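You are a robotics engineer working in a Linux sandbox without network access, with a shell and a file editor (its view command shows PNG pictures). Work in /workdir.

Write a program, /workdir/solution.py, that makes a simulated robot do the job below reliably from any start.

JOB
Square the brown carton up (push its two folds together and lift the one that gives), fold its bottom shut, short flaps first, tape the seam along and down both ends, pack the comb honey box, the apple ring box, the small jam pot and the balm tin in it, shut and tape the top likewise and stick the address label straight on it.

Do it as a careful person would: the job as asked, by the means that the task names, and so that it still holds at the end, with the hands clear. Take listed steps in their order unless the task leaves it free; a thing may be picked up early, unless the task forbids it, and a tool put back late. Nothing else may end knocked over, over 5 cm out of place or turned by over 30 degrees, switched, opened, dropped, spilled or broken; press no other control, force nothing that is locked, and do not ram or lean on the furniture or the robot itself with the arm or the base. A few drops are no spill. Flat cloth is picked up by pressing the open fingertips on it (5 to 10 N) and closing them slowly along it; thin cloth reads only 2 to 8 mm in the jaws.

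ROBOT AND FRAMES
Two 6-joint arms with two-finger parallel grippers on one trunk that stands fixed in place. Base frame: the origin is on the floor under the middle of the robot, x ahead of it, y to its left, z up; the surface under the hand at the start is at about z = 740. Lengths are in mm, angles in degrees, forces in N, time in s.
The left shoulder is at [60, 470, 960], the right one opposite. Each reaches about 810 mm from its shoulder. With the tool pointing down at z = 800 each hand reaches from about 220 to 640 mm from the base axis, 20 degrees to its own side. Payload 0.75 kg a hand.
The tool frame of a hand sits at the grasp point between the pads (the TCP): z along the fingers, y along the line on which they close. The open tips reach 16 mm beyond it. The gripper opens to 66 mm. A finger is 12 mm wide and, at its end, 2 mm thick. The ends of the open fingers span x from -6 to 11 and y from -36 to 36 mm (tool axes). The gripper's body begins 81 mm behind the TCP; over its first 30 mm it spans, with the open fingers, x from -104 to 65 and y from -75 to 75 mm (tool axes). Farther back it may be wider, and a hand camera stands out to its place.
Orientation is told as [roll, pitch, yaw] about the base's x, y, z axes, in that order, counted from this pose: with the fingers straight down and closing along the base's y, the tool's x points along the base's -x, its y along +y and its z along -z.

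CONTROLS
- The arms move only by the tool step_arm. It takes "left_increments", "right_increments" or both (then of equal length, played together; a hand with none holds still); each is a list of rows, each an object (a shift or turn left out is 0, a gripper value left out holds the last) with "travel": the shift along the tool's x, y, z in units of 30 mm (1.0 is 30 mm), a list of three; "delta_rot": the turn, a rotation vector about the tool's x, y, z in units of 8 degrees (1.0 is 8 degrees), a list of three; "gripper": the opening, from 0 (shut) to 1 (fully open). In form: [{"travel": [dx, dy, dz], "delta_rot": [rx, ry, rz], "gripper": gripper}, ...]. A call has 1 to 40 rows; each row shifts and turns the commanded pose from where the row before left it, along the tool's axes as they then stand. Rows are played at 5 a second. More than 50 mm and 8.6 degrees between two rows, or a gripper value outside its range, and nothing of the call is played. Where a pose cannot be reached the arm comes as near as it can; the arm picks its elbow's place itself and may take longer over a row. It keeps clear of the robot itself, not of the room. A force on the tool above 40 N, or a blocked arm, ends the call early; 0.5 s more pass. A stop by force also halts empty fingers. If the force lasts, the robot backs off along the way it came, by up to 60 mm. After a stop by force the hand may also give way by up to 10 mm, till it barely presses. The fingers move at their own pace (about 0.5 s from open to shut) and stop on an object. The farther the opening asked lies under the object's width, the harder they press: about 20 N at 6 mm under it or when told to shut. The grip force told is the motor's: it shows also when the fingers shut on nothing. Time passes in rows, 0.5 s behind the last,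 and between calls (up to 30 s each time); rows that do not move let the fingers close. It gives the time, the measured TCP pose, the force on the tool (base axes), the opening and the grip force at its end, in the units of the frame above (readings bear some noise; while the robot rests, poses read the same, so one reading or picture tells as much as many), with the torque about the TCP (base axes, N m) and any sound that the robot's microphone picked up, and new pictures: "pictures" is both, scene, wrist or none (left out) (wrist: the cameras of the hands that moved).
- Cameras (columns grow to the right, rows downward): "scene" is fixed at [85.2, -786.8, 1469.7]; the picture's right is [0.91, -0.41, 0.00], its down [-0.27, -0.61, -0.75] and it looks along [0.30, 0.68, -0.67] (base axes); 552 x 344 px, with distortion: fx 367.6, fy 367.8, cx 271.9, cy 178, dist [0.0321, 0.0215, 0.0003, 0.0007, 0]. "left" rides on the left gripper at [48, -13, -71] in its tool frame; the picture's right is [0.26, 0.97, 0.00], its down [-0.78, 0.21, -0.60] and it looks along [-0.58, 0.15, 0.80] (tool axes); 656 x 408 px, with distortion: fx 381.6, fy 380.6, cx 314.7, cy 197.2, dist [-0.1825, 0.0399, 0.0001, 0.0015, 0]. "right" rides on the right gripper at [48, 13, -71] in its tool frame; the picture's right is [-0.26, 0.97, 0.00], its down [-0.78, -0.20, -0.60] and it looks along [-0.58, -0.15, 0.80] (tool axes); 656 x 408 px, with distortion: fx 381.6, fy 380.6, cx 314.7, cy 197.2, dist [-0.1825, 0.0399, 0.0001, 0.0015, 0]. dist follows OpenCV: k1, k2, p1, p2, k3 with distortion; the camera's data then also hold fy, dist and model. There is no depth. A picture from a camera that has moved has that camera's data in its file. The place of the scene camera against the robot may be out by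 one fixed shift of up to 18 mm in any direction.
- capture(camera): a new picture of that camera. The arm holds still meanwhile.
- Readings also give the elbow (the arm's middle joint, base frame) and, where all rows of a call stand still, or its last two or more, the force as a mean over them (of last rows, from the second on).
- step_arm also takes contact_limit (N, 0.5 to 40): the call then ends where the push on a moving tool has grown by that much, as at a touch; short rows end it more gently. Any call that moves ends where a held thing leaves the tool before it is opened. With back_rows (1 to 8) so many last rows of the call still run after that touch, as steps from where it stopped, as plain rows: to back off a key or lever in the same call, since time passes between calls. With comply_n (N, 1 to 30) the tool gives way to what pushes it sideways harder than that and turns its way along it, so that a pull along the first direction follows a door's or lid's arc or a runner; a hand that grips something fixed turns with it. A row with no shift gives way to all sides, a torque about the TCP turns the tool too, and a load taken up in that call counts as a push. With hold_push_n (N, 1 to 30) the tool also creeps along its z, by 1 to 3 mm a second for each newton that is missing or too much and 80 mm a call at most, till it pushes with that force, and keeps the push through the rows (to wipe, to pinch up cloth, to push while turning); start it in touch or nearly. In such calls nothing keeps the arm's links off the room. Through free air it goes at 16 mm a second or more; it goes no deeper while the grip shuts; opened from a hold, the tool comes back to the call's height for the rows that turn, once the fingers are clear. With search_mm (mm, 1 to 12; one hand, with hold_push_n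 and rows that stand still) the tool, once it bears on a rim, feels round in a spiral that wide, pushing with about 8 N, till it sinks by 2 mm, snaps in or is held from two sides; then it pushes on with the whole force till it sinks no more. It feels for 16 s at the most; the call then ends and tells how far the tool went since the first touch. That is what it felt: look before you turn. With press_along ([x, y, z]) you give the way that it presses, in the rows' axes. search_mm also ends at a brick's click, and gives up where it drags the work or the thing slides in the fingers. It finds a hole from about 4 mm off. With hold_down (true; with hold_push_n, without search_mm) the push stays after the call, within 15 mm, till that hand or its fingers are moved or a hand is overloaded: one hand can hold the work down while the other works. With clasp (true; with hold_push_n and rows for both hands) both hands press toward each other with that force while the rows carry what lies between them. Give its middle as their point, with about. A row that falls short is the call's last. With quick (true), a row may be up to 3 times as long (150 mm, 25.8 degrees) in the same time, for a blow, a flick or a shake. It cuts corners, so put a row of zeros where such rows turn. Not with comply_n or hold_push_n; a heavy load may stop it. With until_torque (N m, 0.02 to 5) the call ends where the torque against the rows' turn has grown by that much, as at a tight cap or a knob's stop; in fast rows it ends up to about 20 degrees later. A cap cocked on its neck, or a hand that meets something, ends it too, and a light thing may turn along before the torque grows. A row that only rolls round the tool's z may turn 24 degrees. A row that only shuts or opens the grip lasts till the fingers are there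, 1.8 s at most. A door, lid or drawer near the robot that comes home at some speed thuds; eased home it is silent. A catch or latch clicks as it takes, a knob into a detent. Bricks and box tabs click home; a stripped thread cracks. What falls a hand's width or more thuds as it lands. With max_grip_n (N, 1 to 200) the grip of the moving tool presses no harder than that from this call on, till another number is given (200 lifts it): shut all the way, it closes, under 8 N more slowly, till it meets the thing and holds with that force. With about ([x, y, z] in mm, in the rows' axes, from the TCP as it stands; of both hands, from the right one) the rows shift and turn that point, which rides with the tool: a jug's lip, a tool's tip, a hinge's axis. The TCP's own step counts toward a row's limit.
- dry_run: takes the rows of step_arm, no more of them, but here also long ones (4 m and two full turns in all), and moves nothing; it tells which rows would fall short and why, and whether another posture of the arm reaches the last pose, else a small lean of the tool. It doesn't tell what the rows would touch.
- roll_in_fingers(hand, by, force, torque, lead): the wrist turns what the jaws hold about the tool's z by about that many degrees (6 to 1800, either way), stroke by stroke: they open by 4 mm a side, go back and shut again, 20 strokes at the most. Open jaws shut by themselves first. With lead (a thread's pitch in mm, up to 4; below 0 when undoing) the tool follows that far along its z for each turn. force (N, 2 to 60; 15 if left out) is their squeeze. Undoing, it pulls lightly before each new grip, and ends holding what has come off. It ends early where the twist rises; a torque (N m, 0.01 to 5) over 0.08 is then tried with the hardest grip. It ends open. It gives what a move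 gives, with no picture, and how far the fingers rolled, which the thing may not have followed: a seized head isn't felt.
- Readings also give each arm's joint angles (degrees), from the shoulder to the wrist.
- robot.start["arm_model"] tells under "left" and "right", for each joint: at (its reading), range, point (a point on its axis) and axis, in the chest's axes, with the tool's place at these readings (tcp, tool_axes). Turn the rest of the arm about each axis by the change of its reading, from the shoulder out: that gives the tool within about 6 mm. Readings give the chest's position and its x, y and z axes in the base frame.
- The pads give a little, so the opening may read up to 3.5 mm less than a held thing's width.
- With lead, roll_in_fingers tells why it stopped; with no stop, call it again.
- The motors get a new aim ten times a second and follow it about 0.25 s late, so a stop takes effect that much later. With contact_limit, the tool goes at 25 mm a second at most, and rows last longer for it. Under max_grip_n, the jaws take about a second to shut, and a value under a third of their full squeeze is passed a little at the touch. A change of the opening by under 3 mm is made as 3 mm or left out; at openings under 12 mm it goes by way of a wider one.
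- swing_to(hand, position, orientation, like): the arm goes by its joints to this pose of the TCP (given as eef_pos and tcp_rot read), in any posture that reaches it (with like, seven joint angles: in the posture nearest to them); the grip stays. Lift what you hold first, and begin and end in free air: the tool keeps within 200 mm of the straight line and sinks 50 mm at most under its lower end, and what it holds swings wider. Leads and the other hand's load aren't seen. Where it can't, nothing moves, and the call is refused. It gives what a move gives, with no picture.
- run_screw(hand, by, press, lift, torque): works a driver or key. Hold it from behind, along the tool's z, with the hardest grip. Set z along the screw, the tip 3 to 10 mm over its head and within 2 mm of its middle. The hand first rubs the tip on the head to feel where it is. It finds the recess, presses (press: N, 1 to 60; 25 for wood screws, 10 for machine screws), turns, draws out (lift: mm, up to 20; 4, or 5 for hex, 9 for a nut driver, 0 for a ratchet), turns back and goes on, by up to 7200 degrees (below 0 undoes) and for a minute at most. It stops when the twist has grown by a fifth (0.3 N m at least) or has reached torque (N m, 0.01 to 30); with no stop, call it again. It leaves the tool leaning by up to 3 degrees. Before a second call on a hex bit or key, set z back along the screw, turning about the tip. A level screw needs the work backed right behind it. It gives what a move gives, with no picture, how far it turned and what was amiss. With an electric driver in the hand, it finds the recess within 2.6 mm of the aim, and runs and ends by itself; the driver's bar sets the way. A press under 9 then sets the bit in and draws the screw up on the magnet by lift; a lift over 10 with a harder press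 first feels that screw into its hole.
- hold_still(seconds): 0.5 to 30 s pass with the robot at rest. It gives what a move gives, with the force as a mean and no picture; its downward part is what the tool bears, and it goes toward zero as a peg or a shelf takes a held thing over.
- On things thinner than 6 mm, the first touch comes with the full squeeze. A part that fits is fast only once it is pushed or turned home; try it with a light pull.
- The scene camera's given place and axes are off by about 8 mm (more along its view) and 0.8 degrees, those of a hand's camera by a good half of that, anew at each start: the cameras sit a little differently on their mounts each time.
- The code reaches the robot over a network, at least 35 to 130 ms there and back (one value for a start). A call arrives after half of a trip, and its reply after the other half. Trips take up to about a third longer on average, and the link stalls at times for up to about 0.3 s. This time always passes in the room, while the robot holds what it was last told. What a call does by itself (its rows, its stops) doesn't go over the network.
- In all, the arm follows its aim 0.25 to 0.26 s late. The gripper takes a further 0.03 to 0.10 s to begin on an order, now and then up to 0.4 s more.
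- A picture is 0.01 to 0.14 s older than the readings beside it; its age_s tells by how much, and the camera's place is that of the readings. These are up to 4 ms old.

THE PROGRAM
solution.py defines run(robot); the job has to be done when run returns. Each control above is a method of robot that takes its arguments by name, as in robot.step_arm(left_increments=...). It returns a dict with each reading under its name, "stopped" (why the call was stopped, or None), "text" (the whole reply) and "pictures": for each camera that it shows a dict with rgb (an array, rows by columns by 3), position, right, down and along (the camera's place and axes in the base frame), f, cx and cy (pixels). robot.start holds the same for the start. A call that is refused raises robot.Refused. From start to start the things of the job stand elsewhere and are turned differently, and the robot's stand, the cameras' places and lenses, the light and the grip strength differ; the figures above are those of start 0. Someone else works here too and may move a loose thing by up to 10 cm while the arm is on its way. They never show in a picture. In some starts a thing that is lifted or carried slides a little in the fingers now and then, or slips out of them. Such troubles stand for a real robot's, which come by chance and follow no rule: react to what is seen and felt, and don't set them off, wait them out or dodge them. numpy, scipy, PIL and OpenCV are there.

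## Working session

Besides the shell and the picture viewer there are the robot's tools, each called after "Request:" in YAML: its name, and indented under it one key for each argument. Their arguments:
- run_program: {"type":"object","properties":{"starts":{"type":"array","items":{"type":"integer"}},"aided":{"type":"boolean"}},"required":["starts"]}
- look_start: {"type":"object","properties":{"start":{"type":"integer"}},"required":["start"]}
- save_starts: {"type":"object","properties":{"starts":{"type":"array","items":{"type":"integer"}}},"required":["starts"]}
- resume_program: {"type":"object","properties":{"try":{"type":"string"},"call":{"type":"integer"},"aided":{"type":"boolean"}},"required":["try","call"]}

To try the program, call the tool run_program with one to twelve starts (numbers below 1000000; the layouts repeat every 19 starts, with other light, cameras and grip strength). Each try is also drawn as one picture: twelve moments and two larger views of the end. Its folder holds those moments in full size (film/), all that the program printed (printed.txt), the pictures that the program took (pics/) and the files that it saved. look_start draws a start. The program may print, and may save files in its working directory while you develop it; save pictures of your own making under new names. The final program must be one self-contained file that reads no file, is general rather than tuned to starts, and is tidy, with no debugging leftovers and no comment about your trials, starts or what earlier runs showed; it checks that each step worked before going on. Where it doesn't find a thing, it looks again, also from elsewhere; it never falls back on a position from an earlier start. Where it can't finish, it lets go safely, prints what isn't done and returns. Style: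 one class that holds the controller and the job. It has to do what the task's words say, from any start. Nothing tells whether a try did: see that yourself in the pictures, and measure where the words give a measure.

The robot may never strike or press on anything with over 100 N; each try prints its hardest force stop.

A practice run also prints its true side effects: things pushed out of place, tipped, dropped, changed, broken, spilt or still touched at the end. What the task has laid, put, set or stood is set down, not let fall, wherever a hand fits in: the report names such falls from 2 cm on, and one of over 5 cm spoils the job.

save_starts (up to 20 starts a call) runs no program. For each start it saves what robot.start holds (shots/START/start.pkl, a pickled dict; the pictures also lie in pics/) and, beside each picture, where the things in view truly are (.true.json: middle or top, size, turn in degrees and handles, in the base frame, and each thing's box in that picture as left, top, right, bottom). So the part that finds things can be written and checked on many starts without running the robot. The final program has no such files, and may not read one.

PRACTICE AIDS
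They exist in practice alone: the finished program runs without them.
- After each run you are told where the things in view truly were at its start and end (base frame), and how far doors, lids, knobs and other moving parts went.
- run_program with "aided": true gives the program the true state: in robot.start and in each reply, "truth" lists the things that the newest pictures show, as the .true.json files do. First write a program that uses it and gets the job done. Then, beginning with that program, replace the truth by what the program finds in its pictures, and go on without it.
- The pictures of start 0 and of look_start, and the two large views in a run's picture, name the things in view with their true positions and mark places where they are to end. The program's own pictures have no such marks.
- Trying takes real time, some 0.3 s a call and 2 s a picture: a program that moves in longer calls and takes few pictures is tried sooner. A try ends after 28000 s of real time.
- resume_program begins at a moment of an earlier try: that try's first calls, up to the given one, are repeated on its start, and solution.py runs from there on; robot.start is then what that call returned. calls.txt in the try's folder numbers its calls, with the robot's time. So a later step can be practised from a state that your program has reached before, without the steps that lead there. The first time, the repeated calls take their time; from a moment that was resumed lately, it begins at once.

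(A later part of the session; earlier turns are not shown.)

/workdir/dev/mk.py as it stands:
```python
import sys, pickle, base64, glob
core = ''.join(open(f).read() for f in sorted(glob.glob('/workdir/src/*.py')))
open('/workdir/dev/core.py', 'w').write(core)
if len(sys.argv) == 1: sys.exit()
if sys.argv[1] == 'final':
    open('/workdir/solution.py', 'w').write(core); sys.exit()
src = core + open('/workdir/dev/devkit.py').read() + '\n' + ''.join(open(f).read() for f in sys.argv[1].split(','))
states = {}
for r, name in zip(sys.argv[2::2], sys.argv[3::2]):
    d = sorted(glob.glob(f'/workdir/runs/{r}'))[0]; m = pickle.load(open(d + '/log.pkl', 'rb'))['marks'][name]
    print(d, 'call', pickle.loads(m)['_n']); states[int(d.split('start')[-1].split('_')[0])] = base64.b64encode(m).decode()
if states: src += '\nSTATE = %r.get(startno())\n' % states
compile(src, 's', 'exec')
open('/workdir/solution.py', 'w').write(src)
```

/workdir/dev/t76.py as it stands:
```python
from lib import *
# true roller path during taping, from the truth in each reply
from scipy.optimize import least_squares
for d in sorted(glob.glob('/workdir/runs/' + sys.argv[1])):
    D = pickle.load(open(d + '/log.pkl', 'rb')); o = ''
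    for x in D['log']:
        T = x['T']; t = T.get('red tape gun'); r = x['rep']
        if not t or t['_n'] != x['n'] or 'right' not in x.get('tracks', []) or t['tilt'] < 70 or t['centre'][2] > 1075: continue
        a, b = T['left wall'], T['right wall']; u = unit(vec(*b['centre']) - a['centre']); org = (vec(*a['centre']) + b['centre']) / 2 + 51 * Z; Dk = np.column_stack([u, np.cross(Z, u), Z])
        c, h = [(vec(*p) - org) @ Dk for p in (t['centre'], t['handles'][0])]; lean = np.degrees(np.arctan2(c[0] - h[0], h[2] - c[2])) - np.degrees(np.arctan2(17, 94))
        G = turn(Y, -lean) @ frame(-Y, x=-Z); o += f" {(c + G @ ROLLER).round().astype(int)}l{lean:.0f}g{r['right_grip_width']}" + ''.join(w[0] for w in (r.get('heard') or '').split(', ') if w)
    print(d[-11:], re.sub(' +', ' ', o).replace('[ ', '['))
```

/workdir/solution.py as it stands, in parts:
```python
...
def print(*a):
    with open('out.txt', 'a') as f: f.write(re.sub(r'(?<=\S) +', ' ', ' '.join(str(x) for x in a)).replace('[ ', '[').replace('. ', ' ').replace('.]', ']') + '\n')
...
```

Request:
run_program:
  starts: [42,74,52,119,122,132,124]
  aided: true

```text
start 42: the program ran to its end; ended at 641 s after 216 calls; force stops 0; side effects: none; picture: runs/077_start42/film.png
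truly, at the start (base frame, mm): brown carton middle [353.0, -30.0, 742.0], turned -80.0 degrees; comb honey box middle [284.0, 190.0, 755.0], turned -106.0 degrees; brown carton inside top [309.0, -38.0, 828.0], turned -80.0 degrees; apple ring box middle [388.0, 170.0, 758.0], turned -43.0 degrees; small jam pot middle [535.0, 312.0, 759.0], turned 150.0 degrees; balm tin middle [410.0, 352.0, 753.0], turned -178.0 degrees; address label middle [568.0, 189.0, 815.0], turned -88.0 degrees; brown carton left wall middle [347.0, 4.0, 749.0], turned to 2.0 degrees (shut 90.0, open 0.0); brown carton left bottom flap middle [259.0, -12.0, 749.0], turned to 0.0 degrees (shut 90.0, open 0.0); brown carton left top flap middle [436.0, 20.0, 749.0], turned to 0.0 degrees (shut 90.0, open 0.0); brown carton front bottom flap middle [261.0, -47.0, 742.0], turned to 0.0 degrees (shut 90.0, open 0.0); brown carton front top flap middle [446.0, -14.0, 742.0], turned to 0.0 degrees (shut 90.0, open 0.0); brown carton back wall middle [383.0, -198.0, 752.0], turned to 178.0 degrees (shut 90.0, open 0.0); brown carton back bottom flap middle [291.0, -214.0, 752.0], turned to 0.0 degrees (shut 90.0, open 0.0); brown carton back top flap middle [476.0, -181.0, 752.0], turned to 0.0 degrees (shut 90.0, open 0.0); brown carton right wall middle [390.0, -232.0, 745.0], turned to 2.0 degrees (shut 90.0, open 0.0)
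truly, at the end (base frame, mm): brown carton middle [283.0, -232.0, 876.0], turned -68.0 degrees; comb honey box middle [284.0, 190.0, 755.0], turned -106.0 degrees; brown carton inside top [364.0, -200.0, 921.0], turned -68.0 degrees; apple ring box middle [388.0, 170.0, 758.0], turned -43.0 degrees; small jam pot middle [535.0, 312.0, 759.0], turned 150.0 degrees; balm tin middle [410.0, 352.0, 753.0], turned -178.0 degrees; address label middle [568.0, 189.0, 815.0], turned -88.0 degrees; brown carton right wall middle [409.0, -313.0, 876.0], turned to 89.9 degrees (shut 90.0, open 0.0); brown carton left wall middle [319.0, -87.0, 876.0], turned to 89.9 degrees (shut 90.0, open 0.0); brown carton right bottom flap middle [393.0, -273.0, 923.0], turned to 90.0 degrees (shut 90.0, open 0.0); brown carton left bottom flap middle [335.0, -127.0, 923.0], turned to 89.9 degrees (shut 90.0, open 0.0); red tape gun middle [420.0, -628.0, 769.0], turned 12.0 degrees; brown carton right top flap middle [409.0, -313.0, 787.0], turned to 0.1 degrees (shut 90.0, open 0.0); brown carton left top flap middle [319.0, -86.0, 787.0], turned to -0.1 degrees (shut 90.0, open 0.0); brown carton front bottom flap middle [323.0, -216.0, 927.0], turned to 90.2 degrees (shut 90.0, open 0.0); brown carton back bottom flap middle [404.0, -184.0, 927.0], turned to 90.2 degrees (shut 90.0, open 0.0)
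truly, parts that move: brown carton left wall turns from 90 (shut) to 0 (open) degrees: 2 at the start, 2 to 135 on the way, 89.9 at the end; brown carton left bottom flap turns from 90 (shut) to 0 (open) degrees: 0 at the start, 0 to 99.8 on the way, 89.9 at the end; brown carton left top flap turns from 90 (shut) to 0 (open) degrees: 0 at the start, -0.1 to 0 on the way, -0.1 at the end; brown carton front bottom flap turns from 90 (shut) to 0 (open) degrees: 0 at the start, -0.7 to 90.3 on the way, 90.2 at the end; brown carton front top flap turns from 90 (shut) to 0 (open) degrees: 0 at the start, -3.7 to 3.1 on the way, 1.4 at the end; brown carton back wall turns from 90 (shut) to 0 (open) degrees: 178 at the start, 45 to 178 on the way, 90.1 at the end; brown carton back bottom flap turns from 90 (shut) to 0 (open) degrees: 0 at the start, -2.2 to 90.3 on the way, 90.2 at the end; brown carton back top flap turns from 90 (shut) to 0 (open) degrees: 0 at the start, -1.3 to 8.1 on the way, 0.9 at the end

start 74: the program ran to its end; ended at 471 s after 158 calls; force stops 0; side effects: none; picture: runs/077_start74/film.png
truly, at the start (base frame, mm): brown carton middle [316.0, -241.0, 742.0], turned -61.0 degrees; comb honey box middle [268.0, 29.0, 755.0], turned -77.0 degrees; brown carton inside top [277.0, -262.0, 828.0], turned -61.0 degrees; apple ring box middle [372.0, 75.0, 758.0], turned 63.0 degrees; small jam pot middle [285.0, 141.0, 759.0], turned -8.0 degrees; balm tin middle [500.0, 156.0, 753.0], turned -61.0 degrees; address label middle [514.0, 23.0, 815.0], turned -109.0 degrees; brown carton back top flap middle [480.0, -345.0, 752.0], turned to 0.0 degrees (shut 90.0, open 0.0); brown carton back wall middle [398.0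, -390.0, 752.0], turned to 178.0 degrees (shut 90.0, open 0.0); brown carton front top flap middle [399.0, -196.0, 742.0], turned to 0.0 degrees (shut 90.0, open 0.0); brown carton left top flap middle [379.0, -167.0, 749.0], turned to 0.0 degrees (shut 90.0, open 0.0); brown carton left wall middle [300.0, -210.0, 749.0], turned to 2.0 degrees (shut 90.0, open 0.0); brown carton back bottom flap middle [315.0, -435.0, 752.0], turned to 0.0 degrees (shut 90.0, open 0.0); label feeder middle [539.0, 15.0, 777.0], turned -109.0 degrees; leaflet middle [704.0, -297.0, 873.0], turned -92.0 degrees; brown carton front bottom flap middle [234.0, -286.0, 742.0], turned to 0.0 degrees (shut 90.0, open 0.0)
truly, at the end (base frame, mm): brown carton middle [285.0, -223.0, 876.0], turned -69.0 degrees; comb honey box middle [268.0, 29.0, 755.0], turned -77.0 degrees; brown carton inside top [366.0, -192.0, 921.0], turned -69.0 degrees; apple ring box middle [372.0, 75.0, 758.0], turned 63.0 degrees; small jam pot middle [285.0, 141.0, 759.0], turned -8.0 degrees; balm tin middle [500.0, 156.0, 753.0], turned -61.0 degrees; address label middle [514.0, 23.0, 815.0], turned -109.0 degrees; brown carton right wall middle [409.0, -306.0, 876.0], turned to 89.8 degrees (shut 90.0, open 0.0); brown carton left wall middle [323.0, -78.0, 876.0], turned to 89.8 degrees (shut 90.0, open 0.0); brown carton right bottom flap middle [394.0, -266.0, 923.0], turned to 89.9 degrees (shut 90.0, open 0.0); brown carton left bottom flap middle [338.0, -119.0, 923.0], turned to 89.9 degrees (shut 90.0, open 0.0); red tape gun middle [462.0, -625.0, 769.0], turned 7.0 degrees; brown carton right top flap middle [409.0, -306.0, 787.0], turned to 0.0 degrees (shut 90.0, open 0.0); brown carton left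 top flap middle [323.0, -78.0, 787.0], turned to -0.0 degrees (shut 90.0, open 0.0); brown carton front bottom flap middle [325.0, -208.0, 927.0], turned to 90.2 degrees (shut 90.0, open 0.0); brown carton back bottom flap middle [407.0, -177.0, 927.0], turned to 90.2 degrees (shut 90.0, open 0.0)
truly, parts that move: brown carton back top flap turns from 90 (shut) to 0 (open) degrees: 0 at the start, 0 to 2.1 on the way, 0.1 at the end; brown carton back wall turns from 90 (shut) to 0 (open) degrees: 178 at the start, 46.6 to 178 on the way, 90.2 at the end; brown carton front top flap turns from 90 (shut) to 0 (open) degrees: 0 at the start, -4.2 to 2.9 on the way, 1.2 at the end; brown carton left top flap turns from 90 (shut) to 0 (open) degrees: 0 at the start, 0 to 0 on the way, -0 at the end; brown carton left wall turns from 90 (shut) to 0 (open) degrees: 2 at the start, 2 to 133.4 on the way, 89.8 at the end; brown carton back bottom flap turns from 90 (shut) to 0 (open) degrees: 0 at the start, -2.2 to 90.3 on the way, 90.2 at the end; brown carton front bottom flap turns from 90 (shut) to 0 (open) degrees: 0 at the start, 0 to 90.3 on the way, 90.2 at the end; brown carton left bottom flap turns from 90 (shut) to 0 (open) degrees: 0 at the start, 0 to 95.3 on the way, 89.9 at the end

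start 52: the program ran to its end; ended at 583 s after 192 calls; force stops 0; side effects: none; picture: runs/077_start52/film.png
truly, at the start (base frame, mm): comb honey box middle [276.0, 1.0, 755.0], turned -122.0 degrees; brown carton inside top [281.0, -242.0, 828.0], turned -62.0 degrees; apple ring box middle [246.0, 182.0, 758.0], turned 151.0 degrees; small jam pot middle [367.0, 118.0, 759.0], turned -156.0 degrees; balm tin middle [451.0, 234.0, 753.0], turned 2.0 degrees; address label middle [490.0, 75.0, 815.0], turned -86.0 degrees; brown carton back top flap middle [482.0, -328.0, 752.0], turned to 0.0 degrees (shut 90.0, open 0.0); brown carton back wall middle [399.0, -372.0, 752.0], turned to 178.0 degrees (shut 90.0, open 0.0); brown carton right wall middle [416.0, -403.0, 745.0], turned to 2.0 degrees (shut 90.0, open 0.0); label feeder middle [516.0, 76.0, 777.0], turned -86.0 degrees; brown carton back bottom flap middle [316.0, -415.0, 752.0], turned to 0.0 degrees (shut 90.0, open 0.0); brown carton front top flap middle [404.0, -178.0, 742.0], turned to 0.0 degrees (shut 90.0, open 0.0); leaflet middle [727.0, -230.0, 873.0], turned -94.0 degrees; red tape gun middle [354.0, -590.0, 769.0], turned 14.0 degrees; brown carton left top flap middle [384.0, -149.0, 749.0], turned to 0.0 degrees (shut 90.0, open 0.0); brown carton left wall middle [304.0, -190.0, 749.0], turned to 2.0 degrees (shut 90.0, open 0.0)
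truly, at the end (base frame, mm): brown carton middle [308.0, -228.0, 876.0], turned -67.0 degrees; comb honey box middle [276.0, 1.0, 755.0], turned -122.0 degrees; brown carton inside top [387.0, -194.0, 921.0], turned -67.0 degrees; small jam pot middle [367.0, 118.0, 759.0], turned -156.0 degrees; address label middle [490.0, 75.0, 815.0], turned -86.0 degrees; brown carton left wall middle [341.0, -85.0, 876.0], turned to 87.7 degrees (shut 90.0, open 0.0); brown carton right wall middle [437.0, -309.0, 876.0], turned to 87.7 degrees (shut 90.0, open 0.0); brown carton left bottom flap middle [356.0, -125.0, 923.0], turned to 90.0 degrees (shut 90.0, open 0.0); brown carton right bottom flap middle [421.0, -269.0, 923.0], turned to 90.0 degrees (shut 90.0, open 0.0); brown carton right top flap middle [437.0, -309.0, 787.0], turned to -0.0 degrees (shut 90.0, open 0.0); brown carton left top flap middle [341.0, -84.0, 787.0], turned to -1.2 degrees (shut 90.0, open 0.0); red tape gun middle [391.0, -666.0, 769.0], turned 5.0 degrees; brown carton front bottom flap middle [347.0, -211.0, 927.0], turned to 90.2 degrees (shut 90.0, open 0.0); brown carton back bottom flap middle [430.0, -183.0, 927.0], turned to 90.2 degrees (shut 90.0, open 0.0); label feeder middle [516.0, 76.0, 777.0], turned -86.0 degrees; brown carton back wall middle [470.0, -166.0, 876.0], turned to 92.3 degrees (shut 90.0, open 0.0)
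truly, parts that move: brown carton back top flap turns from 90 (shut) to 0 (open) degrees: 0 at the start, 0 to 2.4 on the way, 2 at the end; brown carton back wall turns from 90 (shut) to 0 (open) degrees: 178 at the start, 45.3 to 178 on the way, 92.3 at the end; brown carton right wall turns from 90 (shut) to 0 (open) degrees: 2 at the start, 2 to 134.7 on the way, 87.7 at the end; brown carton back bottom flap turns from 90 (shut) to 0 (open) degrees: 0 at the start, -2.2 to 90.3 on the way, 90.2 at the end; brown carton front top flap turns from 90 (shut) to 0 (open) degrees: 0 at the start, -3.2 to 2.7 on the way, 1 at the end; brown carton left top flap turns from 90 (shut) to 0 (open) degrees: 0 at the start, -1.4 to 0.4 on the way, -1.2 at the end; brown carton left wall turns from 90 (shut) to 0 (open) degrees: 2 at the start, 2 to 134.7 on the way, 87.7 at the end; brown carton front bottom flap turns from 90 (shut) to 0 (open) degrees: 0 at the start, -0.3 to 90.3 on the way, 90.2 at the end

start 119: the program ran to its end; ended at 477 s after 153 calls; force stops 0; side effects: none; picture: runs/077_start119/film.png
truly, at the start (base frame, mm): brown carton middle [358.0, -145.0, 742.0], turned -90.0 degrees; comb honey box middle [253.0, 70.0, 755.0], turned -87.0 degrees; brown carton inside top [313.0, -145.0, 828.0], turned -90.0 degrees; apple ring box middle [380.0, 79.0, 758.0], turned 174.0 degrees; small jam pot middle [292.0, 238.0, 759.0], turned 8.0 degrees; balm tin middle [435.0, 207.0, 753.0], turned -171.0 degrees; address label middle [503.0, 100.0, 815.0], turned -90.0 degrees; label feeder middle [529.0, 100.0, 777.0], turned -90.0 degrees; brown carton left wall middle [358.0, -110.0, 749.0], turned to 2.0 degrees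 (shut 90.0, open 0.0); brown carton left bottom flap middle [268.0, -110.0, 749.0], turned to 0.0 degrees (shut 90.0, open 0.0); brown carton front bottom flap middle [264.0, -145.0, 742.0], turned to 0.0 degrees (shut 90.0, open 0.0); brown carton left top flap middle [448.0, -110.0, 749.0], turned to 0.0 degrees (shut 90.0, open 0.0); brown carton front top flap middle [452.0, -145.0, 742.0], turned to 0.0 degrees (shut 90.0, open 0.0); brown carton back wall middle [358.0, -315.0, 752.0], turned to 178.0 degrees (shut 90.0, open 0.0); brown carton back bottom flap middle [264.0, -315.0, 752.0], turned to 0.0 degrees (shut 90.0, open 0.0); brown carton back top flap middle [452.0, -315.0, 752.0], turned to 0.0 degrees (shut 90.0, open 0.0)
truly, at the end (base frame, mm): brown carton middle [285.0, -221.0, 876.0], turned -68.0 degrees; comb honey box middle [253.0, 70.0, 755.0], turned -87.0 degrees; brown carton inside top [366.0, -188.0, 921.0], turned -68.0 degrees; apple ring box middle [380.0, 79.0, 758.0], turned 174.0 degrees; address label middle [503.0, 100.0, 815.0], turned -90.0 degrees; brown carton right wall middle [413.0, -304.0, 876.0], turned to 87.7 degrees (shut 90.0, open 0.0); brown carton left wall middle [321.0, -79.0, 876.0], turned to 87.7 degrees (shut 90.0, open 0.0); brown carton right bottom flap middle [398.0, -264.0, 923.0], turned to 89.9 degrees (shut 90.0, open 0.0); brown carton left bottom flap middle [336.0, -119.0, 923.0], turned to 89.9 degrees (shut 90.0, open 0.0); red tape gun middle [398.0, -610.0, 769.0], turned 80.0 degrees; brown carton right top flap middle [413.0, -304.0, 787.0], turned to 0.0 degrees (shut 90.0, open 0.0); brown carton left top flap middle [321.0, -79.0, 787.0], turned to -0.0 degrees (shut 90.0, open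 0.0); brown carton back bottom flap middle [409.0, -178.0, 927.0], turned to 90.2 degrees (shut 90.0, open 0.0); brown carton front bottom flap middle [325.0, -205.0, 927.0], turned to 90.2 degrees (shut 90.0, open 0.0); brown carton back wall middle [449.0, -162.0, 876.0], turned to 92.3 degrees (shut 90.0, open 0.0); label feeder middle [529.0, 100.0, 777.0], turned -90.0 degrees
truly, parts that move: brown carton left wall turns from 90 (shut) to 0 (open) degrees: 2 at the start, 2 to 131.8 on the way, 87.7 at the end; brown carton left bottom flap turns from 90 (shut) to 0 (open) degrees: 0 at the start, 0 to 96.5 on the way, 89.9 at the end; brown carton front bottom flap turns from 90 (shut) to 0 (open) degrees: 0 at the start, -0.2 to 90.3 on the way, 90.2 at the end; brown carton left top flap turns from 90 (shut) to 0 (open) degrees: 0 at the start, 0 to 0 on the way, -0 at the end; brown carton front top flap turns from 90 (shut) to 0 (open) degrees: 0 at the start, -3.5 to 4.2 on the way, 1.3 at the end; brown carton back wall turns from 90 (shut) to 0 (open) degrees: 178 at the start, 48.2 to 178 on the way, 92.3 at the end; brown carton back bottom flap turns from 90 (shut) to 0 (open) degrees: 0 at the start, -2.2 to 90.3 on the way, 90.2 at the end; brown carton back top flap turns from 90 (shut) to 0 (open) degrees: 0 at the start, -0.1 to 3 on the way, 2.2 at the end

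start 122: the program ran to its end; ended at 604 s after 215 calls; force stops 0; side effects: none; picture: runs/077_start122/film.png
truly, at the start (base frame, mm): brown carton middle [375.0, -170.0, 742.0], turned -70.0 degrees; comb honey box middle [359.0, 90.0, 755.0], turned -89.0 degrees; brown carton inside top [333.0, -185.0, 828.0], turned -70.0 degrees; apple ring box middle [442.0, 56.0, 758.0], turned -71.0 degrees; small jam pot middle [336.0, 205.0, 759.0], turned 107.0 degrees; balm tin middle [434.0, 209.0, 753.0], turned 89.0 degrees; address label middle [570.0, 88.0, 815.0], turned -68.0 degrees; brown carton back wall middle [432.0, -330.0, 752.0], turned to 178.0 degrees (shut 90.0, open 0.0); brown carton back top flap middle [520.0, -298.0, 752.0], turned to 0.0 degrees (shut 90.0, open 0.0); brown carton right wall middle [444.0, -363.0, 745.0], turned to 2.0 degrees (shut 90.0, open 0.0); brown carton right top flap middle [528.0, -333.0, 745.0], turned to -0.0 degrees (shut 90.0, open 0.0); brown carton back bottom flap middle [343.0, -361.0, 752.0], turned to 0.0 degrees (shut 90.0, open 0.0); brown carton right bottom flap middle [359.0, -393.0, 745.0], turned to -0.0 degrees (shut 90.0, open 0.0); brown carton front top flap middle [463.0, -138.0, 742.0], turned to 0.0 degrees (shut 90.0, open 0.0); brown carton left wall middle [363.0, -137.0, 749.0], turned to 2.0 degrees (shut 90.0, open 0.0); brown carton left top flap middle [448.0, -107.0, 749.0], turned to 0.0 degrees (shut 90.0, open 0.0)
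truly, at the end (base frame, mm): brown carton middle [298.0, -233.0, 876.0], turned -69.0 degrees; comb honey box middle [359.0, 90.0, 755.0], turned -89.0 degrees; brown carton inside top [380.0, -202.0, 921.0], turned -69.0 degrees; apple ring box middle [442.0, 56.0, 758.0], turned -71.0 degrees; balm tin middle [434.0, 209.0, 753.0], turned 89.0 degrees; address label middle [570.0, 88.0, 815.0], turned -68.0 degrees; brown carton left wall middle [338.0, -91.0, 876.0], turned to 88.1 degrees (shut 90.0, open 0.0); brown carton right wall middle [423.0, -319.0, 876.0], turned to 88.1 degrees (shut 90.0, open 0.0); brown carton left bottom flap middle [352.0, -132.0, 923.0], turned to 89.9 degrees (shut 90.0, open 0.0); brown carton right bottom flap middle [409.0, -278.0, 923.0], turned to 89.9 degrees (shut 90.0, open 0.0); red tape gun middle [394.0, -637.0, 769.0], turned 5.0 degrees; brown carton right top flap middle [423.0, -319.0, 787.0], turned to 0.1 degrees (shut 90.0, open 0.0); brown carton left top flap middle [338.0, -91.0, 787.0], turned to 0.3 degrees (shut 90.0, open 0.0); brown carton front bottom flap middle [339.0, -218.0, 927.0], turned to 90.2 degrees (shut 90.0, open 0.0); brown carton back bottom flap middle [422.0, -192.0, 927.0], turned to 90.2 degrees (shut 90.0, open 0.0); brown carton back wall middle [463.0, -177.0, 876.0], turned to 91.9 degrees (shut 90.0, open 0.0)
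truly, parts that move: brown carton back wall turns from 90 (shut) to 0 (open) degrees: 178 at the start, 48.6 to 178 on the way, 91.9 at the end; brown carton back top flap turns from 90 (shut) to 0 (open) degrees: 0 at the start, -0.6 to 2.7 on the way, 2.1 at the end; brown carton right wall turns from 90 (shut) to 0 (open) degrees: 2 at the start, 2 to 131.4 on the way, 88.1 at the end; brown carton right top flap turns from 90 (shut) to 0 (open) degrees: -0 at the start, -0 to 0.1 on the way, 0.1 at the end; brown carton back bottom flap turns from 90 (shut) to 0 (open) degrees: 0 at the start, -3.4 to 90.3 on the way, 90.2 at the end; brown carton right bottom flap turns from 90 (shut) to 0 (open) degrees: -0 at the start, -0 to 97.4 on the way, 89.9 at the end; brown carton front top flap turns from 90 (shut) to 0 (open) degrees: 0 at the start, -2.7 to 3.4 on the way, 0.9 at the end; brown carton left wall turns from 90 (shut) to 0 (open) degrees: 2 at the start, 2 to 131.4 on the way, 88.1 at the end

start 132: the program ran to its end; ended at 445 s after 156 calls; force stops 0; side effects: none; picture: runs/077_start132/film.png
truly, at the start (base frame, mm): brown carton middle [358.0, -195.0, 742.0], turned -90.0 degrees; comb honey box middle [299.0, 5.0, 755.0], turned -4.0 degrees; brown carton inside top [313.0, -195.0, 828.0], turned -90.0 degrees; apple ring box middle [407.0, 37.0, 758.0], turned -71.0 degrees; small jam pot middle [415.0, 214.0, 759.0], turned 76.0 degrees; balm tin middle [308.0, 152.0, 753.0], turned 162.0 degrees; address label middle [503.0, 50.0, 815.0], turned -90.0 degrees; brown carton left wall middle [358.0, -160.0, 749.0], turned to 2.0 degrees (shut 90.0, open 0.0); brown carton back wall middle [358.0,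 -365.0, 752.0], turned to 178.0 degrees (shut 90.0, open 0.0); brown carton front bottom flap middle [264.0, -195.0, 742.0], turned to 0.0 degrees (shut 90.0, open 0.0); brown carton left bottom flap middle [268.0, -160.0, 749.0], turned to 0.0 degrees (shut 90.0, open 0.0); brown carton back bottom flap middle [264.0, -365.0, 752.0], turned to 0.0 degrees (shut 90.0, open 0.0); brown carton left top flap middle [448.0, -160.0, 749.0], turned to 0.0 degrees (shut 90.0, open 0.0); brown carton front top flap middle [452.0, -195.0, 742.0], turned to 0.0 degrees (shut 90.0, open 0.0); brown carton back top flap middle [452.0, -365.0, 752.0], turned to 0.0 degrees (shut 90.0, open 0.0); brown carton right wall middle [358.0, -400.0, 745.0], turned to 2.0 degrees (shut 90.0, open 0.0)
truly, at the end (base frame, mm): brown carton middle [292.0, -226.0, 876.0], turned -70.0 degrees; comb honey box middle [299.0, 5.0, 755.0], turned -4.0 degrees; brown carton inside top [374.0, -196.0, 921.0], turned -70.0 degrees; apple ring box middle [407.0, 37.0, 758.0], turned -71.0 degrees; small jam pot middle [415.0, 214.0, 759.0], turned 76.0 degrees; balm tin middle [308.0, 152.0, 753.0], turned 162.0 degrees; address label middle [503.0, 50.0, 815.0], turned -90.0 degrees; brown carton right wall middle [417.0, -313.0, 876.0], turned to 87.7 degrees (shut 90.0, open 0.0); brown carton left wall middle [333.0, -84.0, 876.0], turned to 87.7 degrees (shut 90.0, open 0.0); brown carton right bottom flap middle [404.0, -272.0, 923.0], turned to 89.9 degrees (shut 90.0, open 0.0); brown carton left bottom flap middle [346.0, -125.0, 923.0], turned to 89.9 degrees (shut 90.0, open 0.0); red tape gun middle [397.0, -628.0, 769.0], turned 10.0 degrees; brown carton right top flap middle [417.0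, -313.0, 787.0], turned to 0.1 degrees (shut 90.0, open 0.0); brown carton left top flap middle [333.0, -84.0, 787.0], turned to -0.0 degrees (shut 90.0, open 0.0); brown carton back bottom flap middle [417.0, -187.0, 927.0], turned to 90.2 degrees (shut 90.0, open 0.0); brown carton front bottom flap middle [333.0, -211.0, 927.0], turned to 90.2 degrees (shut 90.0, open 0.0)
truly, parts that move: brown carton left wall turns from 90 (shut) to 0 (open) degrees: 2 at the start, 2 to 134.2 on the way, 87.7 at the end; brown carton back wall turns from 90 (shut) to 0 (open) degrees: 178 at the start, 45.8 to 178 on the way, 92.3 at the end; brown carton front bottom flap turns from 90 (shut) to 0 (open) degrees: 0 at the start, -1.5 to 90.3 on the way, 90.2 at the end; brown carton left bottom flap turns from 90 (shut) to 0 (open) degrees: 0 at the start, 0 to 93.2 on the way, 89.9 at the end; brown carton back bottom flap turns from 90 (shut) to 0 (open) degrees: 0 at the start, -2.3 to 90.3 on the way, 90.2 at the end; brown carton left top flap turns from 90 (shut) to 0 (open) degrees: 0 at the start, 0 to 0 on the way, -0 at the end; brown carton front top flap turns from 90 (shut) to 0 (open) degrees: 0 at the start, -3.4 to 2.4 on the way, 1.1 at the end; brown carton back top flap turns from 90 (shut) to 0 (open) degrees: 0 at the start, -0.8 to 1.8 on the way, 1.7 at the end

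start 124: the program ran to its end; ended at 515 s after 182 calls; force stops 0; side effects: none; picture: runs/077_start124/film.png
truly, at the start (base frame, mm): brown carton middle [446.0, -108.0, 742.0], turned -95.0 degrees; comb honey box middle [247.0, 149.0, 755.0], turned -67.0 degrees; brown carton inside top [401.0, -104.0, 828.0], turned -95.0 degrees; apple ring box middle [388.0, 98.0, 758.0], turned -163.0 degrees; small jam pot middle [265.0, 49.0, 759.0], turned 26.0 degrees; balm tin middle [372.0, 335.0, 753.0], turned 168.0 degrees; address label middle [523.0, 155.0, 815.0], turned -78.0 degrees; brown carton front bottom flap middle [352.0, -99.0, 742.0], turned to 0.0 degrees (shut 90.0, open 0.0); brown carton back bottom flap middle [336.0, -268.0, 752.0], turned to 0.0 degrees (shut 90.0, open 0.0); brown carton left bottom flap middle [359.0, -64.0, 749.0], turned to 0.0 degrees (shut 90.0, open 0.0); brown carton right bottom flap middle [336.0, -304.0, 745.0], turned to -0.0 degrees (shut 90.0, open 0.0); brown carton back wall middle [429.0, -277.0, 752.0], turned to 178.0 degrees (shut 90.0, open 0.0); brown carton left wall middle [449.0, -73.0, 749.0], turned to 2.0 degrees (shut 90.0, open 0.0); brown carton right wall middle [426.0, -312.0, 745.0], turned to 2.0 degrees (shut 90.0, open 0.0); brown carton front top flap middle [539.0, -117.0, 742.0], turned to 0.0 degrees (shut 90.0, open 0.0); brown carton left top flap middle [538.0, -82.0, 749.0], turned to 0.0 degrees (shut 90.0, open 0.0)
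truly, at the end (base frame, mm): brown carton middle [291.0, -220.0, 876.0], turned -70.0 degrees; comb honey box middle [247.0, 149.0, 755.0], turned -67.0 degrees; brown carton inside top [372.0, -190.0, 921.0], turned -70.0 degrees; apple ring box middle [364.0, 144.0, 758.0], turned -159.0 degrees; small jam pot middle [265.0, 49.0, 759.0], turned 26.0 degrees; balm tin middle [372.0, 335.0, 753.0], turned 168.0 degrees; address label middle [523.0, 155.0, 815.0], turned -78.0 degrees; brown carton right wall middle [416.0, -307.0, 876.0], turned to 87.7 degrees (shut 90.0, open 0.0); brown carton left wall middle [330.0, -79.0, 876.0], turned to 87.7 degrees (shut 90.0, open 0.0); brown carton right bottom flap middle [402.0, -266.0, 923.0], turned to 89.9 degrees (shut 90.0, open 0.0); brown carton left bottom flap middle [344.0, -120.0, 923.0], turned to 89.9 degrees (shut 90.0, open 0.0); red tape gun middle [396.0, -630.0, 769.0], turned 6.0 degrees; brown carton right top flap middle [415.0, -307.0, 787.0], turned to 0.0 degrees (shut 90.0, open 0.0); brown carton left top flap middle [330.0, -79.0, 787.0], turned to -0.0 degrees (shut 90.0, open 0.0); brown carton back bottom flap middle [415.0, -181.0, 927.0], turned to 90.2 degrees (shut 90.0, open 0.0); brown carton front bottom flap middle [331.0, -205.0, 927.0], turned to 90.2 degrees (shut 90.0, open 0.0)
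truly, parts that move: brown carton front bottom flap turns from 90 (shut) to 0 (open) degrees: 0 at the start, -1.5 to 90.3 on the way, 90.2 at the end; brown carton back bottom flap turns from 90 (shut) to 0 (open) degrees: 0 at the start, -2.2 to 90.3 on the way, 90.2 at the end; brown carton left bottom flap turns from 90 (shut) to 0 (open) degrees: 0 at the start, 0 to 96 on the way, 89.9 at the end; brown carton right bottom flap turns from 90 (shut) to 0 (open) degrees: -0 at the start, -0 to 96.2 on the way, 89.9 at the end; brown carton back wall turns from 90 (shut) to 0 (open) degrees: 178 at the start, 47.4 to 178 on the way, 92.3 at the end; brown carton left wall turns from 90 (shut) to 0 (open) degrees: 2 at the start, 2 to 132.6 on the way, 87.7 at the end; brown carton right wall turns from 90 (shut) to 0 (open) degrees: 2 at the start, 2 to 128.7 on the way, 87.7 at the end; brown carton front top flap turns from 90 (shut) to 0 (open) degrees: 0 at the start, -2.5 to 2.5 on the way, 0.7 at the end
```

```bash
cd /workdir/dev; for d in ../runs/077_*; do echo $d; grep -h "tape \|lags\| aim \|LOST\|STOP\|FAIL\|may not\|Error" $d/out.txt | grep -v "find tape" | cut -c1-220; done; python3 t76.py "077_*" | cut -c1-1100
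```

```text
../runs/077_start119
  #105 aim [-0 0 3] [0 -2 -0] seen [56 10 101] true [58 10 100] [54 90 52 90]
  lags -3,1,1 15,3,4rr 10,-1,-2r 5,6,12rrr -3,-2,-0rrr -13,-2,-5r -16,8,16SrS -4,-1,-3 -4,0,-0
  #148 LOST tape gun
== run_tape #148 458s cpu50
  tape 30 30 30 31 32 32 32 32 31 31 31 31 31 31 23 22
../runs/077_start122
#46 139s L[329 -41 756] e[0 0 0] F[-4 8 0] g0 R[450 -427 913] e[0 0 0] F[-2 0 -2] g30 STOP stopped in row 15 (right hand): the arm was blocked (hand on something outside); the commanded pose is now the
  #180 aim [2 0 1] [-0 -0 -1] seen [60 4 103] true [59 4 101] [54 90 50 90]
  lags -1,3,3 17,2,7rr 12,0,-0 6,8,15rrr -1,-0,1rrr -14,-2,-3 -10,16,26S -13,12,24 -16,12,19rSrS -3,1,0 -2,1,1
== run_tape #210 585s cpu58
  tape 27 29 30 30 31 32 32 32 31 31 30 31 34 35 23 21
../runs/077_start124
  #150 aim [-4 -0 4] [-1 -2 -1] seen [62 12 98] true [60 14 99] [54 90 53 90]
  lags -1,1,2 19,2,6rrr 14,-2,-1r 4,6,11rrr -3,-2,-1rrr -15,-2,-5r -14,10,14SrS -3,1,-0 -5,1,0
== run_tape #177 496s cpu54
  tape 31 31 32 32 32 32 33 32 31 31 31 32 29 30 25 22
../runs/077_start132
  #120 aim [-4 -3 4] [1 1 -1] seen [64 -2 99] true [61 -1 101] [54 90 53 90]
  lags -2,0,3 19,1,4rrr 14,-2,-1r 4,5,11rrr -1,-2,-0rrr -12,-3,-4r -12,7,17SrS -2,-3,-1 -3,-1,1
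== run_tape #151 426s cpu41
  tape 29 30 31 31 31 32 32 31 31 31 31 32 28 27 24 23
../runs/077_start42
  #119 aim [-2 2 1] [-1 -2 0] seen [57 6 99] true [59 8 96] [52 90 51 90]
  lags -1,0,1 12,2,6 13,3,7 16,3,9rr 12,-1,0r 8,6,13rrr 5,3,12rrrr 4,3,10r 10,8,22r 13,9,24r 14,13,25 -2,2,-0S -2,2,1
== run_tape #151 442s cpu41
  tape 31 32 32 32 32 32 33 32 32 31 32 32 0 0 24 22
  #169 LOST tape gun
  #169 aim False []
  #181 aim [-3 2 1] [-0 -2 -0] seen [60 6 97] true [59 6 98] [90 90 90 90]
  lags -1,2,3 12,1,4 14,3,5r 10,-1,0 7,7,12rrr -2,-0,-1rrr -7,-0,-3 -8,17,25S -11,13,23 -13,9,16rSrS -2,1,-2 -3,1,-0
  tape 31 32 32 32 32 32 32 32 32 31 31 32 32 32 25 23
../runs/077_start52
#67 210s L[340 -61 755] e[0 0 0] F[0 -1 0] g0 R[451 -449 916] e[0 0 0] F[3 0 1] g15 STOP stopped in row 15 (right hand): the arm was blocked (hand on something outside); the commanded pose is now the
  #159 aim [4 1 2] [-1 -2 -1] seen [57 8 104] true [58 9 102] [53 90 51 90]
  lags -2,3,1 11,2,5r 7,-2,1 7,7,14rrr -3,1,1rrrr -10,-1,-1S -10,18,29 -13,14,26 -17,12,22rSrS -4,3,-1 -4,1,-1
== run_tape #187 564s cpu75
  tape 31 32 32 32 32 32 32 32 31 31 31 31 30 30 21 20
../runs/077_start74
  #123 aim [-0 1 11] [-0 -4 0] seen [57 24 102] true [60 25 100] [52 90 51 90]
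  lags -2,1,4 15,2,5rr 11,-1,-0r 8,7,14rrr -2,-1,-2rrr -10,-2,-5 -9,15,26S -14,12,24 -17,8,17rSrSrS -4,-0,2 -4,-1,2
== run_tape #153 452s cpu67
  tape 29 30 31 31 32 32 32 31 31 31 31 35 31 31 26 24
77_start119  [149 0 -30]l16g21.8 [151 -1 -32]l16g21.8 [135 2 -28]l21g22.3rr [134 0 -8]l21g22.3r [-148 1 -7]l33g21.8rrr [-135 -2 -17]l32g22.6r [-135 0 -27]l37g21.9srs [721 -78 -209]l91g0.0 [721 -79 -209]l90g65.6 [720 -79 -211]l90g65.6 [715 -79 -210]l90g65.6 [714 -79 -211]l90g65.6 [712 -80 -206]l91g65.6 [709 -79 -206]l91g65.6 [707 -80 -211]l90g65.6 [707 -80 -211]l90g65.6 [707 -80 -212]l89g65.6 [707 -80 -211]l90g65.6 [707 -81 -212]l89g65.6 [709 -82 -208]l91g21.9 [390 -65 -114]l2g21.8 [244 -72 -108]l-4g21.8
77_start122  [152 -1 -30]l16g21.6 [153 -3 -33]l16g21.6 [137 -3 -30]l20g22.0rr [136 -3 -10]l19g22.0 [-143 1 -4]l34g21.6rrr [-135 -3 -17]l32g22.4 [-136 0 -15]l12g22.4s [-137 -3 -16]l17g22.0 [-135 -5 -27]l37g22.0rsrs
77_start124  [147 0 -27]l15g21.6 [147 -1 -29]l15g21.6 [136 0 -24]l21g22.1rrr [135 0 -4]l21g22.3r [-151 1 -2]l34g21.8rrr [-134 -1 -11]l33g21.8r [-134 0 -26]l38g21.8srs
77_start132  [147 -5 -26]l11g21.6 [149 -5 -27]l12g21.6 [149 -5 -27]l12g21.6 [152 -4 -29]l12g21.6 [138 -4 -26]l19g22.4rrr [137 -4 -4]l18g22.4r [-151 -6 -4]l34g21.6rrr [-135 -8 -12]l33g22.1r [-135 -8 -25]l37g21.9srs
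077_start42  [155 -1 -33]l16g21.8 [137 0 -29]l22g22.3 [136 1 -27]l23g23.0 [135 1 -24]l25g23.2rr [137 -1 -5]l25g23.4r [-58 5 14]l58g26.5r [-49 4 13]l54g26.6r [-42 4 14]l51g27.2 [151 1 -26]l15g21.8 [153 -2 -30]l16g21.8 [136 1 -26]l22g22.7 [137 2 -24]l24g23.1r [137 1 -2]l24g23.2 [-149 -6 -7]l34g21.8rrr [-134 -6 -16]l32g23.0 [-136 -3 -15]l13g22.8s [-136 -5 -17]l18g22.5 [-135 -8 -28]l37g22.5rsrs
077_start52  [151 3 -36]l15g21.8 [153 2 -37]l15g21.8 [137 -2 -32]l20g22.3r [136 -2 -10]l20g22.6 [-152 2 -12]l30g22.0rrrr [-136 1 -20]l29g23.2s [-137 4 -14]l10g22.9 [-135 2 -16]l16g22.6 [-136 -1 -26]l35g22.3rsrs
077_start74  [153 -2 -29]l16g21.8 [154 -2 -32]l16g21.8 [154 -2 -33]l17g21.8 [137 0 -28]l21g22.0rr [135 -1 -6]l21g22.1r [-147 -2 -7]l34g21.8rrr [-134 -4 -19]l31g22.7 [-137 1 -15]l12g22.3s [-136 -4 -17]l18g22.1 [-135 -9 -27]l37g22.0rsrsrs
```

```bash
cd /workdir/runs; for d in 077_* 072_*; do echo $d $(stat -c %y $d/calls.txt | cut -c12-19) $(ls -t $d/*.png $d/pics/* | tail -1 | xargs stat -c %y | cut -c12-19) $(ls -t $d/pics/* | head -1 | xargs stat -c %y | cut -c12-19); done; nproc; uptime; cat 077_start42/out.txt | sed -n 1,60p | cut -c1-200
```

```text
077_start119 00:00:00 00:00:00 00:00:00
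077_start122 00:00:00 00:00:00 00:00:00
077_start124 00:00:00 00:00:00 00:00:00
077_start132 00:00:00 00:00:00 00:00:00
077_start42 00:00:00 00:00:00 00:00:00
077_start52 00:00:00 00:00:00 00:00:00
077_start74 00:00:00 00:00:00 00:00:00
072_start109 00:00:00 00:00:00
072_start112 00:00:00 00:00:00
072_start114 00:00:00 00:00:00
072_start115 00:00:00 00:00:00
072_start119 00:00:00 00:00:00
072_start120 00:00:00 00:00:00
072_start121 00:00:00 00:00:00
072_start122 00:00:00 00:00:00
072_start123 00:00:00 00:00:00
072_start124 00:00:00 00:00:00
072_start127 00:00:00 00:00:00
072_start132 00:00:00 00:00:00
2
 10:48:42 up  2:58,  0 users,  load average: 0.24, 0.27, 0.53
flat [349.2 -29.1 -79.6]
  #16 find tape gun 0.54 [414 -434 17] err [-3 1 2]
  #24 find tape gun 0.82 [404 -607 16] err [-5 1 -0]
== lay_gun_ready #24 94s cpu24
#51 carton [385 -115] y-76 sq70 267/304 101/335 84/392
== open_up #51 156s cpu28
  #58 stood g 2.7
#64 carton [391 -230] y-69 sq108 226/262
#67 carton [370 -195] y-69 sq103 212/258
#72 carton [366 -192] y-68 sq97 284/357
== set_upright #72 217s cpu29
== square_carton #72 217s cpu29
== set_upright2 #72 217s cpu29
#80 carton [364 -193] y-67 sq90 287/360 [0 48 -2 49] true[-1 47 -2 48 0 0 1 0]
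  shut_flaps room 5 [-27, 0]
#105 carton [361 -197] y-68 sq90 306/400 198/394 246/375 [52 90 51 90] true[52 87 51 87 0 0 2 0]
== fold_flaps #105 306s cpu33
  #106 find tape gun 0.85 [403 -609 15] err [-6 -1 -1]
  #108 find tape gun 0.48 [468 -570 -165] err [59 38 -1]
  keeps [7 -1 -2] [-86 -18 1]
  gun in hand [7 -1 -2] [-87 -18 1] g 21.8 
  #119 aim [-2 2 1] [-1 -2 0] seen [57 6 99] true [59 8 96] [52 90 51 90]
== aim_gun #119 342s cpu39
  lags -1,0,1 12,2,6 13,3,7 16,3,9rr 12,-1,0r 8,6,13rrr 5,3,12rrrr 4,3,10r 10,8,22r 13,9,24r 14,13,25 -2,2,-0S -2,2,1
  gun in hand [14 -5 6] [-81 -17 6] g 22.1 
  keeps [16 -1 -24] [-70 -18 11]
== run_tape #151 442s cpu41
#154 carton [359 -197] y-68 sq90 281/339 206/339
  tape 31 32 32 32 32 32 33 32 32 31 32 32 0 0 24 22
  #157 find tape gun 0.93 [416 -605 15] err [-5 1 -0]
  #159 find tape gun 0.49 [482 -568 -165] err [61 38 -0]
  keeps [-13 -17 -114] [-107 -30 -113]
  #169 LOST tape gun
  #169 aim False []
== aim_gun2 #169 492s cpu48
  #172 find tape gun 0.49 [475 -589 -167] err [62 35 1]
  keeps [4 -2 -2] [-90 -18 1]
  gun in hand [4 -1 -2] [-90 -18 2] g 21.8 
  #181 aim [-3 2 1] [-0 -2 -0] seen [60 6 97] true [59 6 98] [90 90 90 90]
== aim_gun3 #181 525s cpu52
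  lags -1,2,3 12,1,4 14,3,5r 10,-1,0 7,7,12rrr -2,-0,-1rrr -7,-0,-3 -8,17,25S -11,13,23 -13,9,16rSrS -2,1,-2 -3,1,-0
  gun in hand [4 -3 0] [-90 -19 3] g 22.1 
  keeps [6 -1 -7] [-87 -18 -1]
== run_tape2 #211 622s cpu55
#214 carton [360 -197] y-68 sq90 253/325 199/314
  tape 31 32 32 32 32 32 32 32 32 31 31 32 32 32 25 23
== shut_and_tape_bottom #216 641s cpu56ls: cannot access '072_start109/pics/*': No such file or directory
ls: cannot access '072_start109/pics/*': No such file or directory
stat: missing operand
Try 'stat --help' for more information.
ls: cannot access '072_start112/pics/*': No such file or directory
ls: cannot access '072_start112/pics/*': No such file or directory
stat: missing operand
Try 'stat --help' for more information.
ls: cannot access '072_start114/pics/*': No such file or directory
ls: cannot access '072_start114/pics/*': No such file or directory
stat: missing operand
Try 'stat --help' for more information.
ls: cannot access '072_start115/pics/*': No such file or directory
ls: cannot access '072_start115/pics/*': No such file or directory
stat: missing operand
Try 'stat --help' for more information.
ls: cannot access '072_start119/pics/*': No such file or directory
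ls: cannot access '072_start119/pics/*': No such file or directory
stat: missing operand
Try 'stat --help' for more information.
ls: cannot access '072_start120/pics/*': No such file or directory
ls: cannot access '072_start120/pics/*': No such file or directory
stat: missing operand
Try 'stat --help' for more information.
ls: cannot access '072_start121/pics/*': No such file or directory
ls: cannot access '072_start121/pics/*': No such file or directory
stat: missing operand
Try 'stat --help' for more information.
ls: cannot access '072_start122/pics/*': No such file or directory
ls: cannot access '072_start122/pics/*': No such file or directory
stat: missing operand
Try 'stat --help' for more information.
ls: cannot access '072_start123/pics/*': No such file or directory
ls: cannot access '072_start123/pics/*': No such file or directory
stat: missing operand
Try 'stat --help' for more information.
ls: cannot access '072_start124/pics/*': No such file or directory
ls: cannot access '072_start124/pics/*': No such file or directory
stat: missing operand
Try 'stat --help' for more information.
ls: cannot access '072_start127/pics/*': No such file or directory
ls: cannot access '072_start127/pics/*': No such file or directory
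stat: missing operand
Try 'stat --help' for more information.
ls: cannot access '072_start132/pics/*': No such file or directory
ls: cannot access '072_start132/pics/*': No such file or directory
stat: missing operand
Try 'stat --help' for more information.
```

```bash
cd /workdir/dev; python3 mk.py final; cp -r ../src ../src_078; python3 -c "
import runpy; m = runpy.run_path('/workdir/solution.py'); print(m['run'])"; tail -5 ../solution.py; wc -l ../solution.py
```

```text
<function run at 0x7f11fde61d00>
        self.let_go()


def run(robot):
    CartonJob(robot).run()
2074 ../solution.py
```

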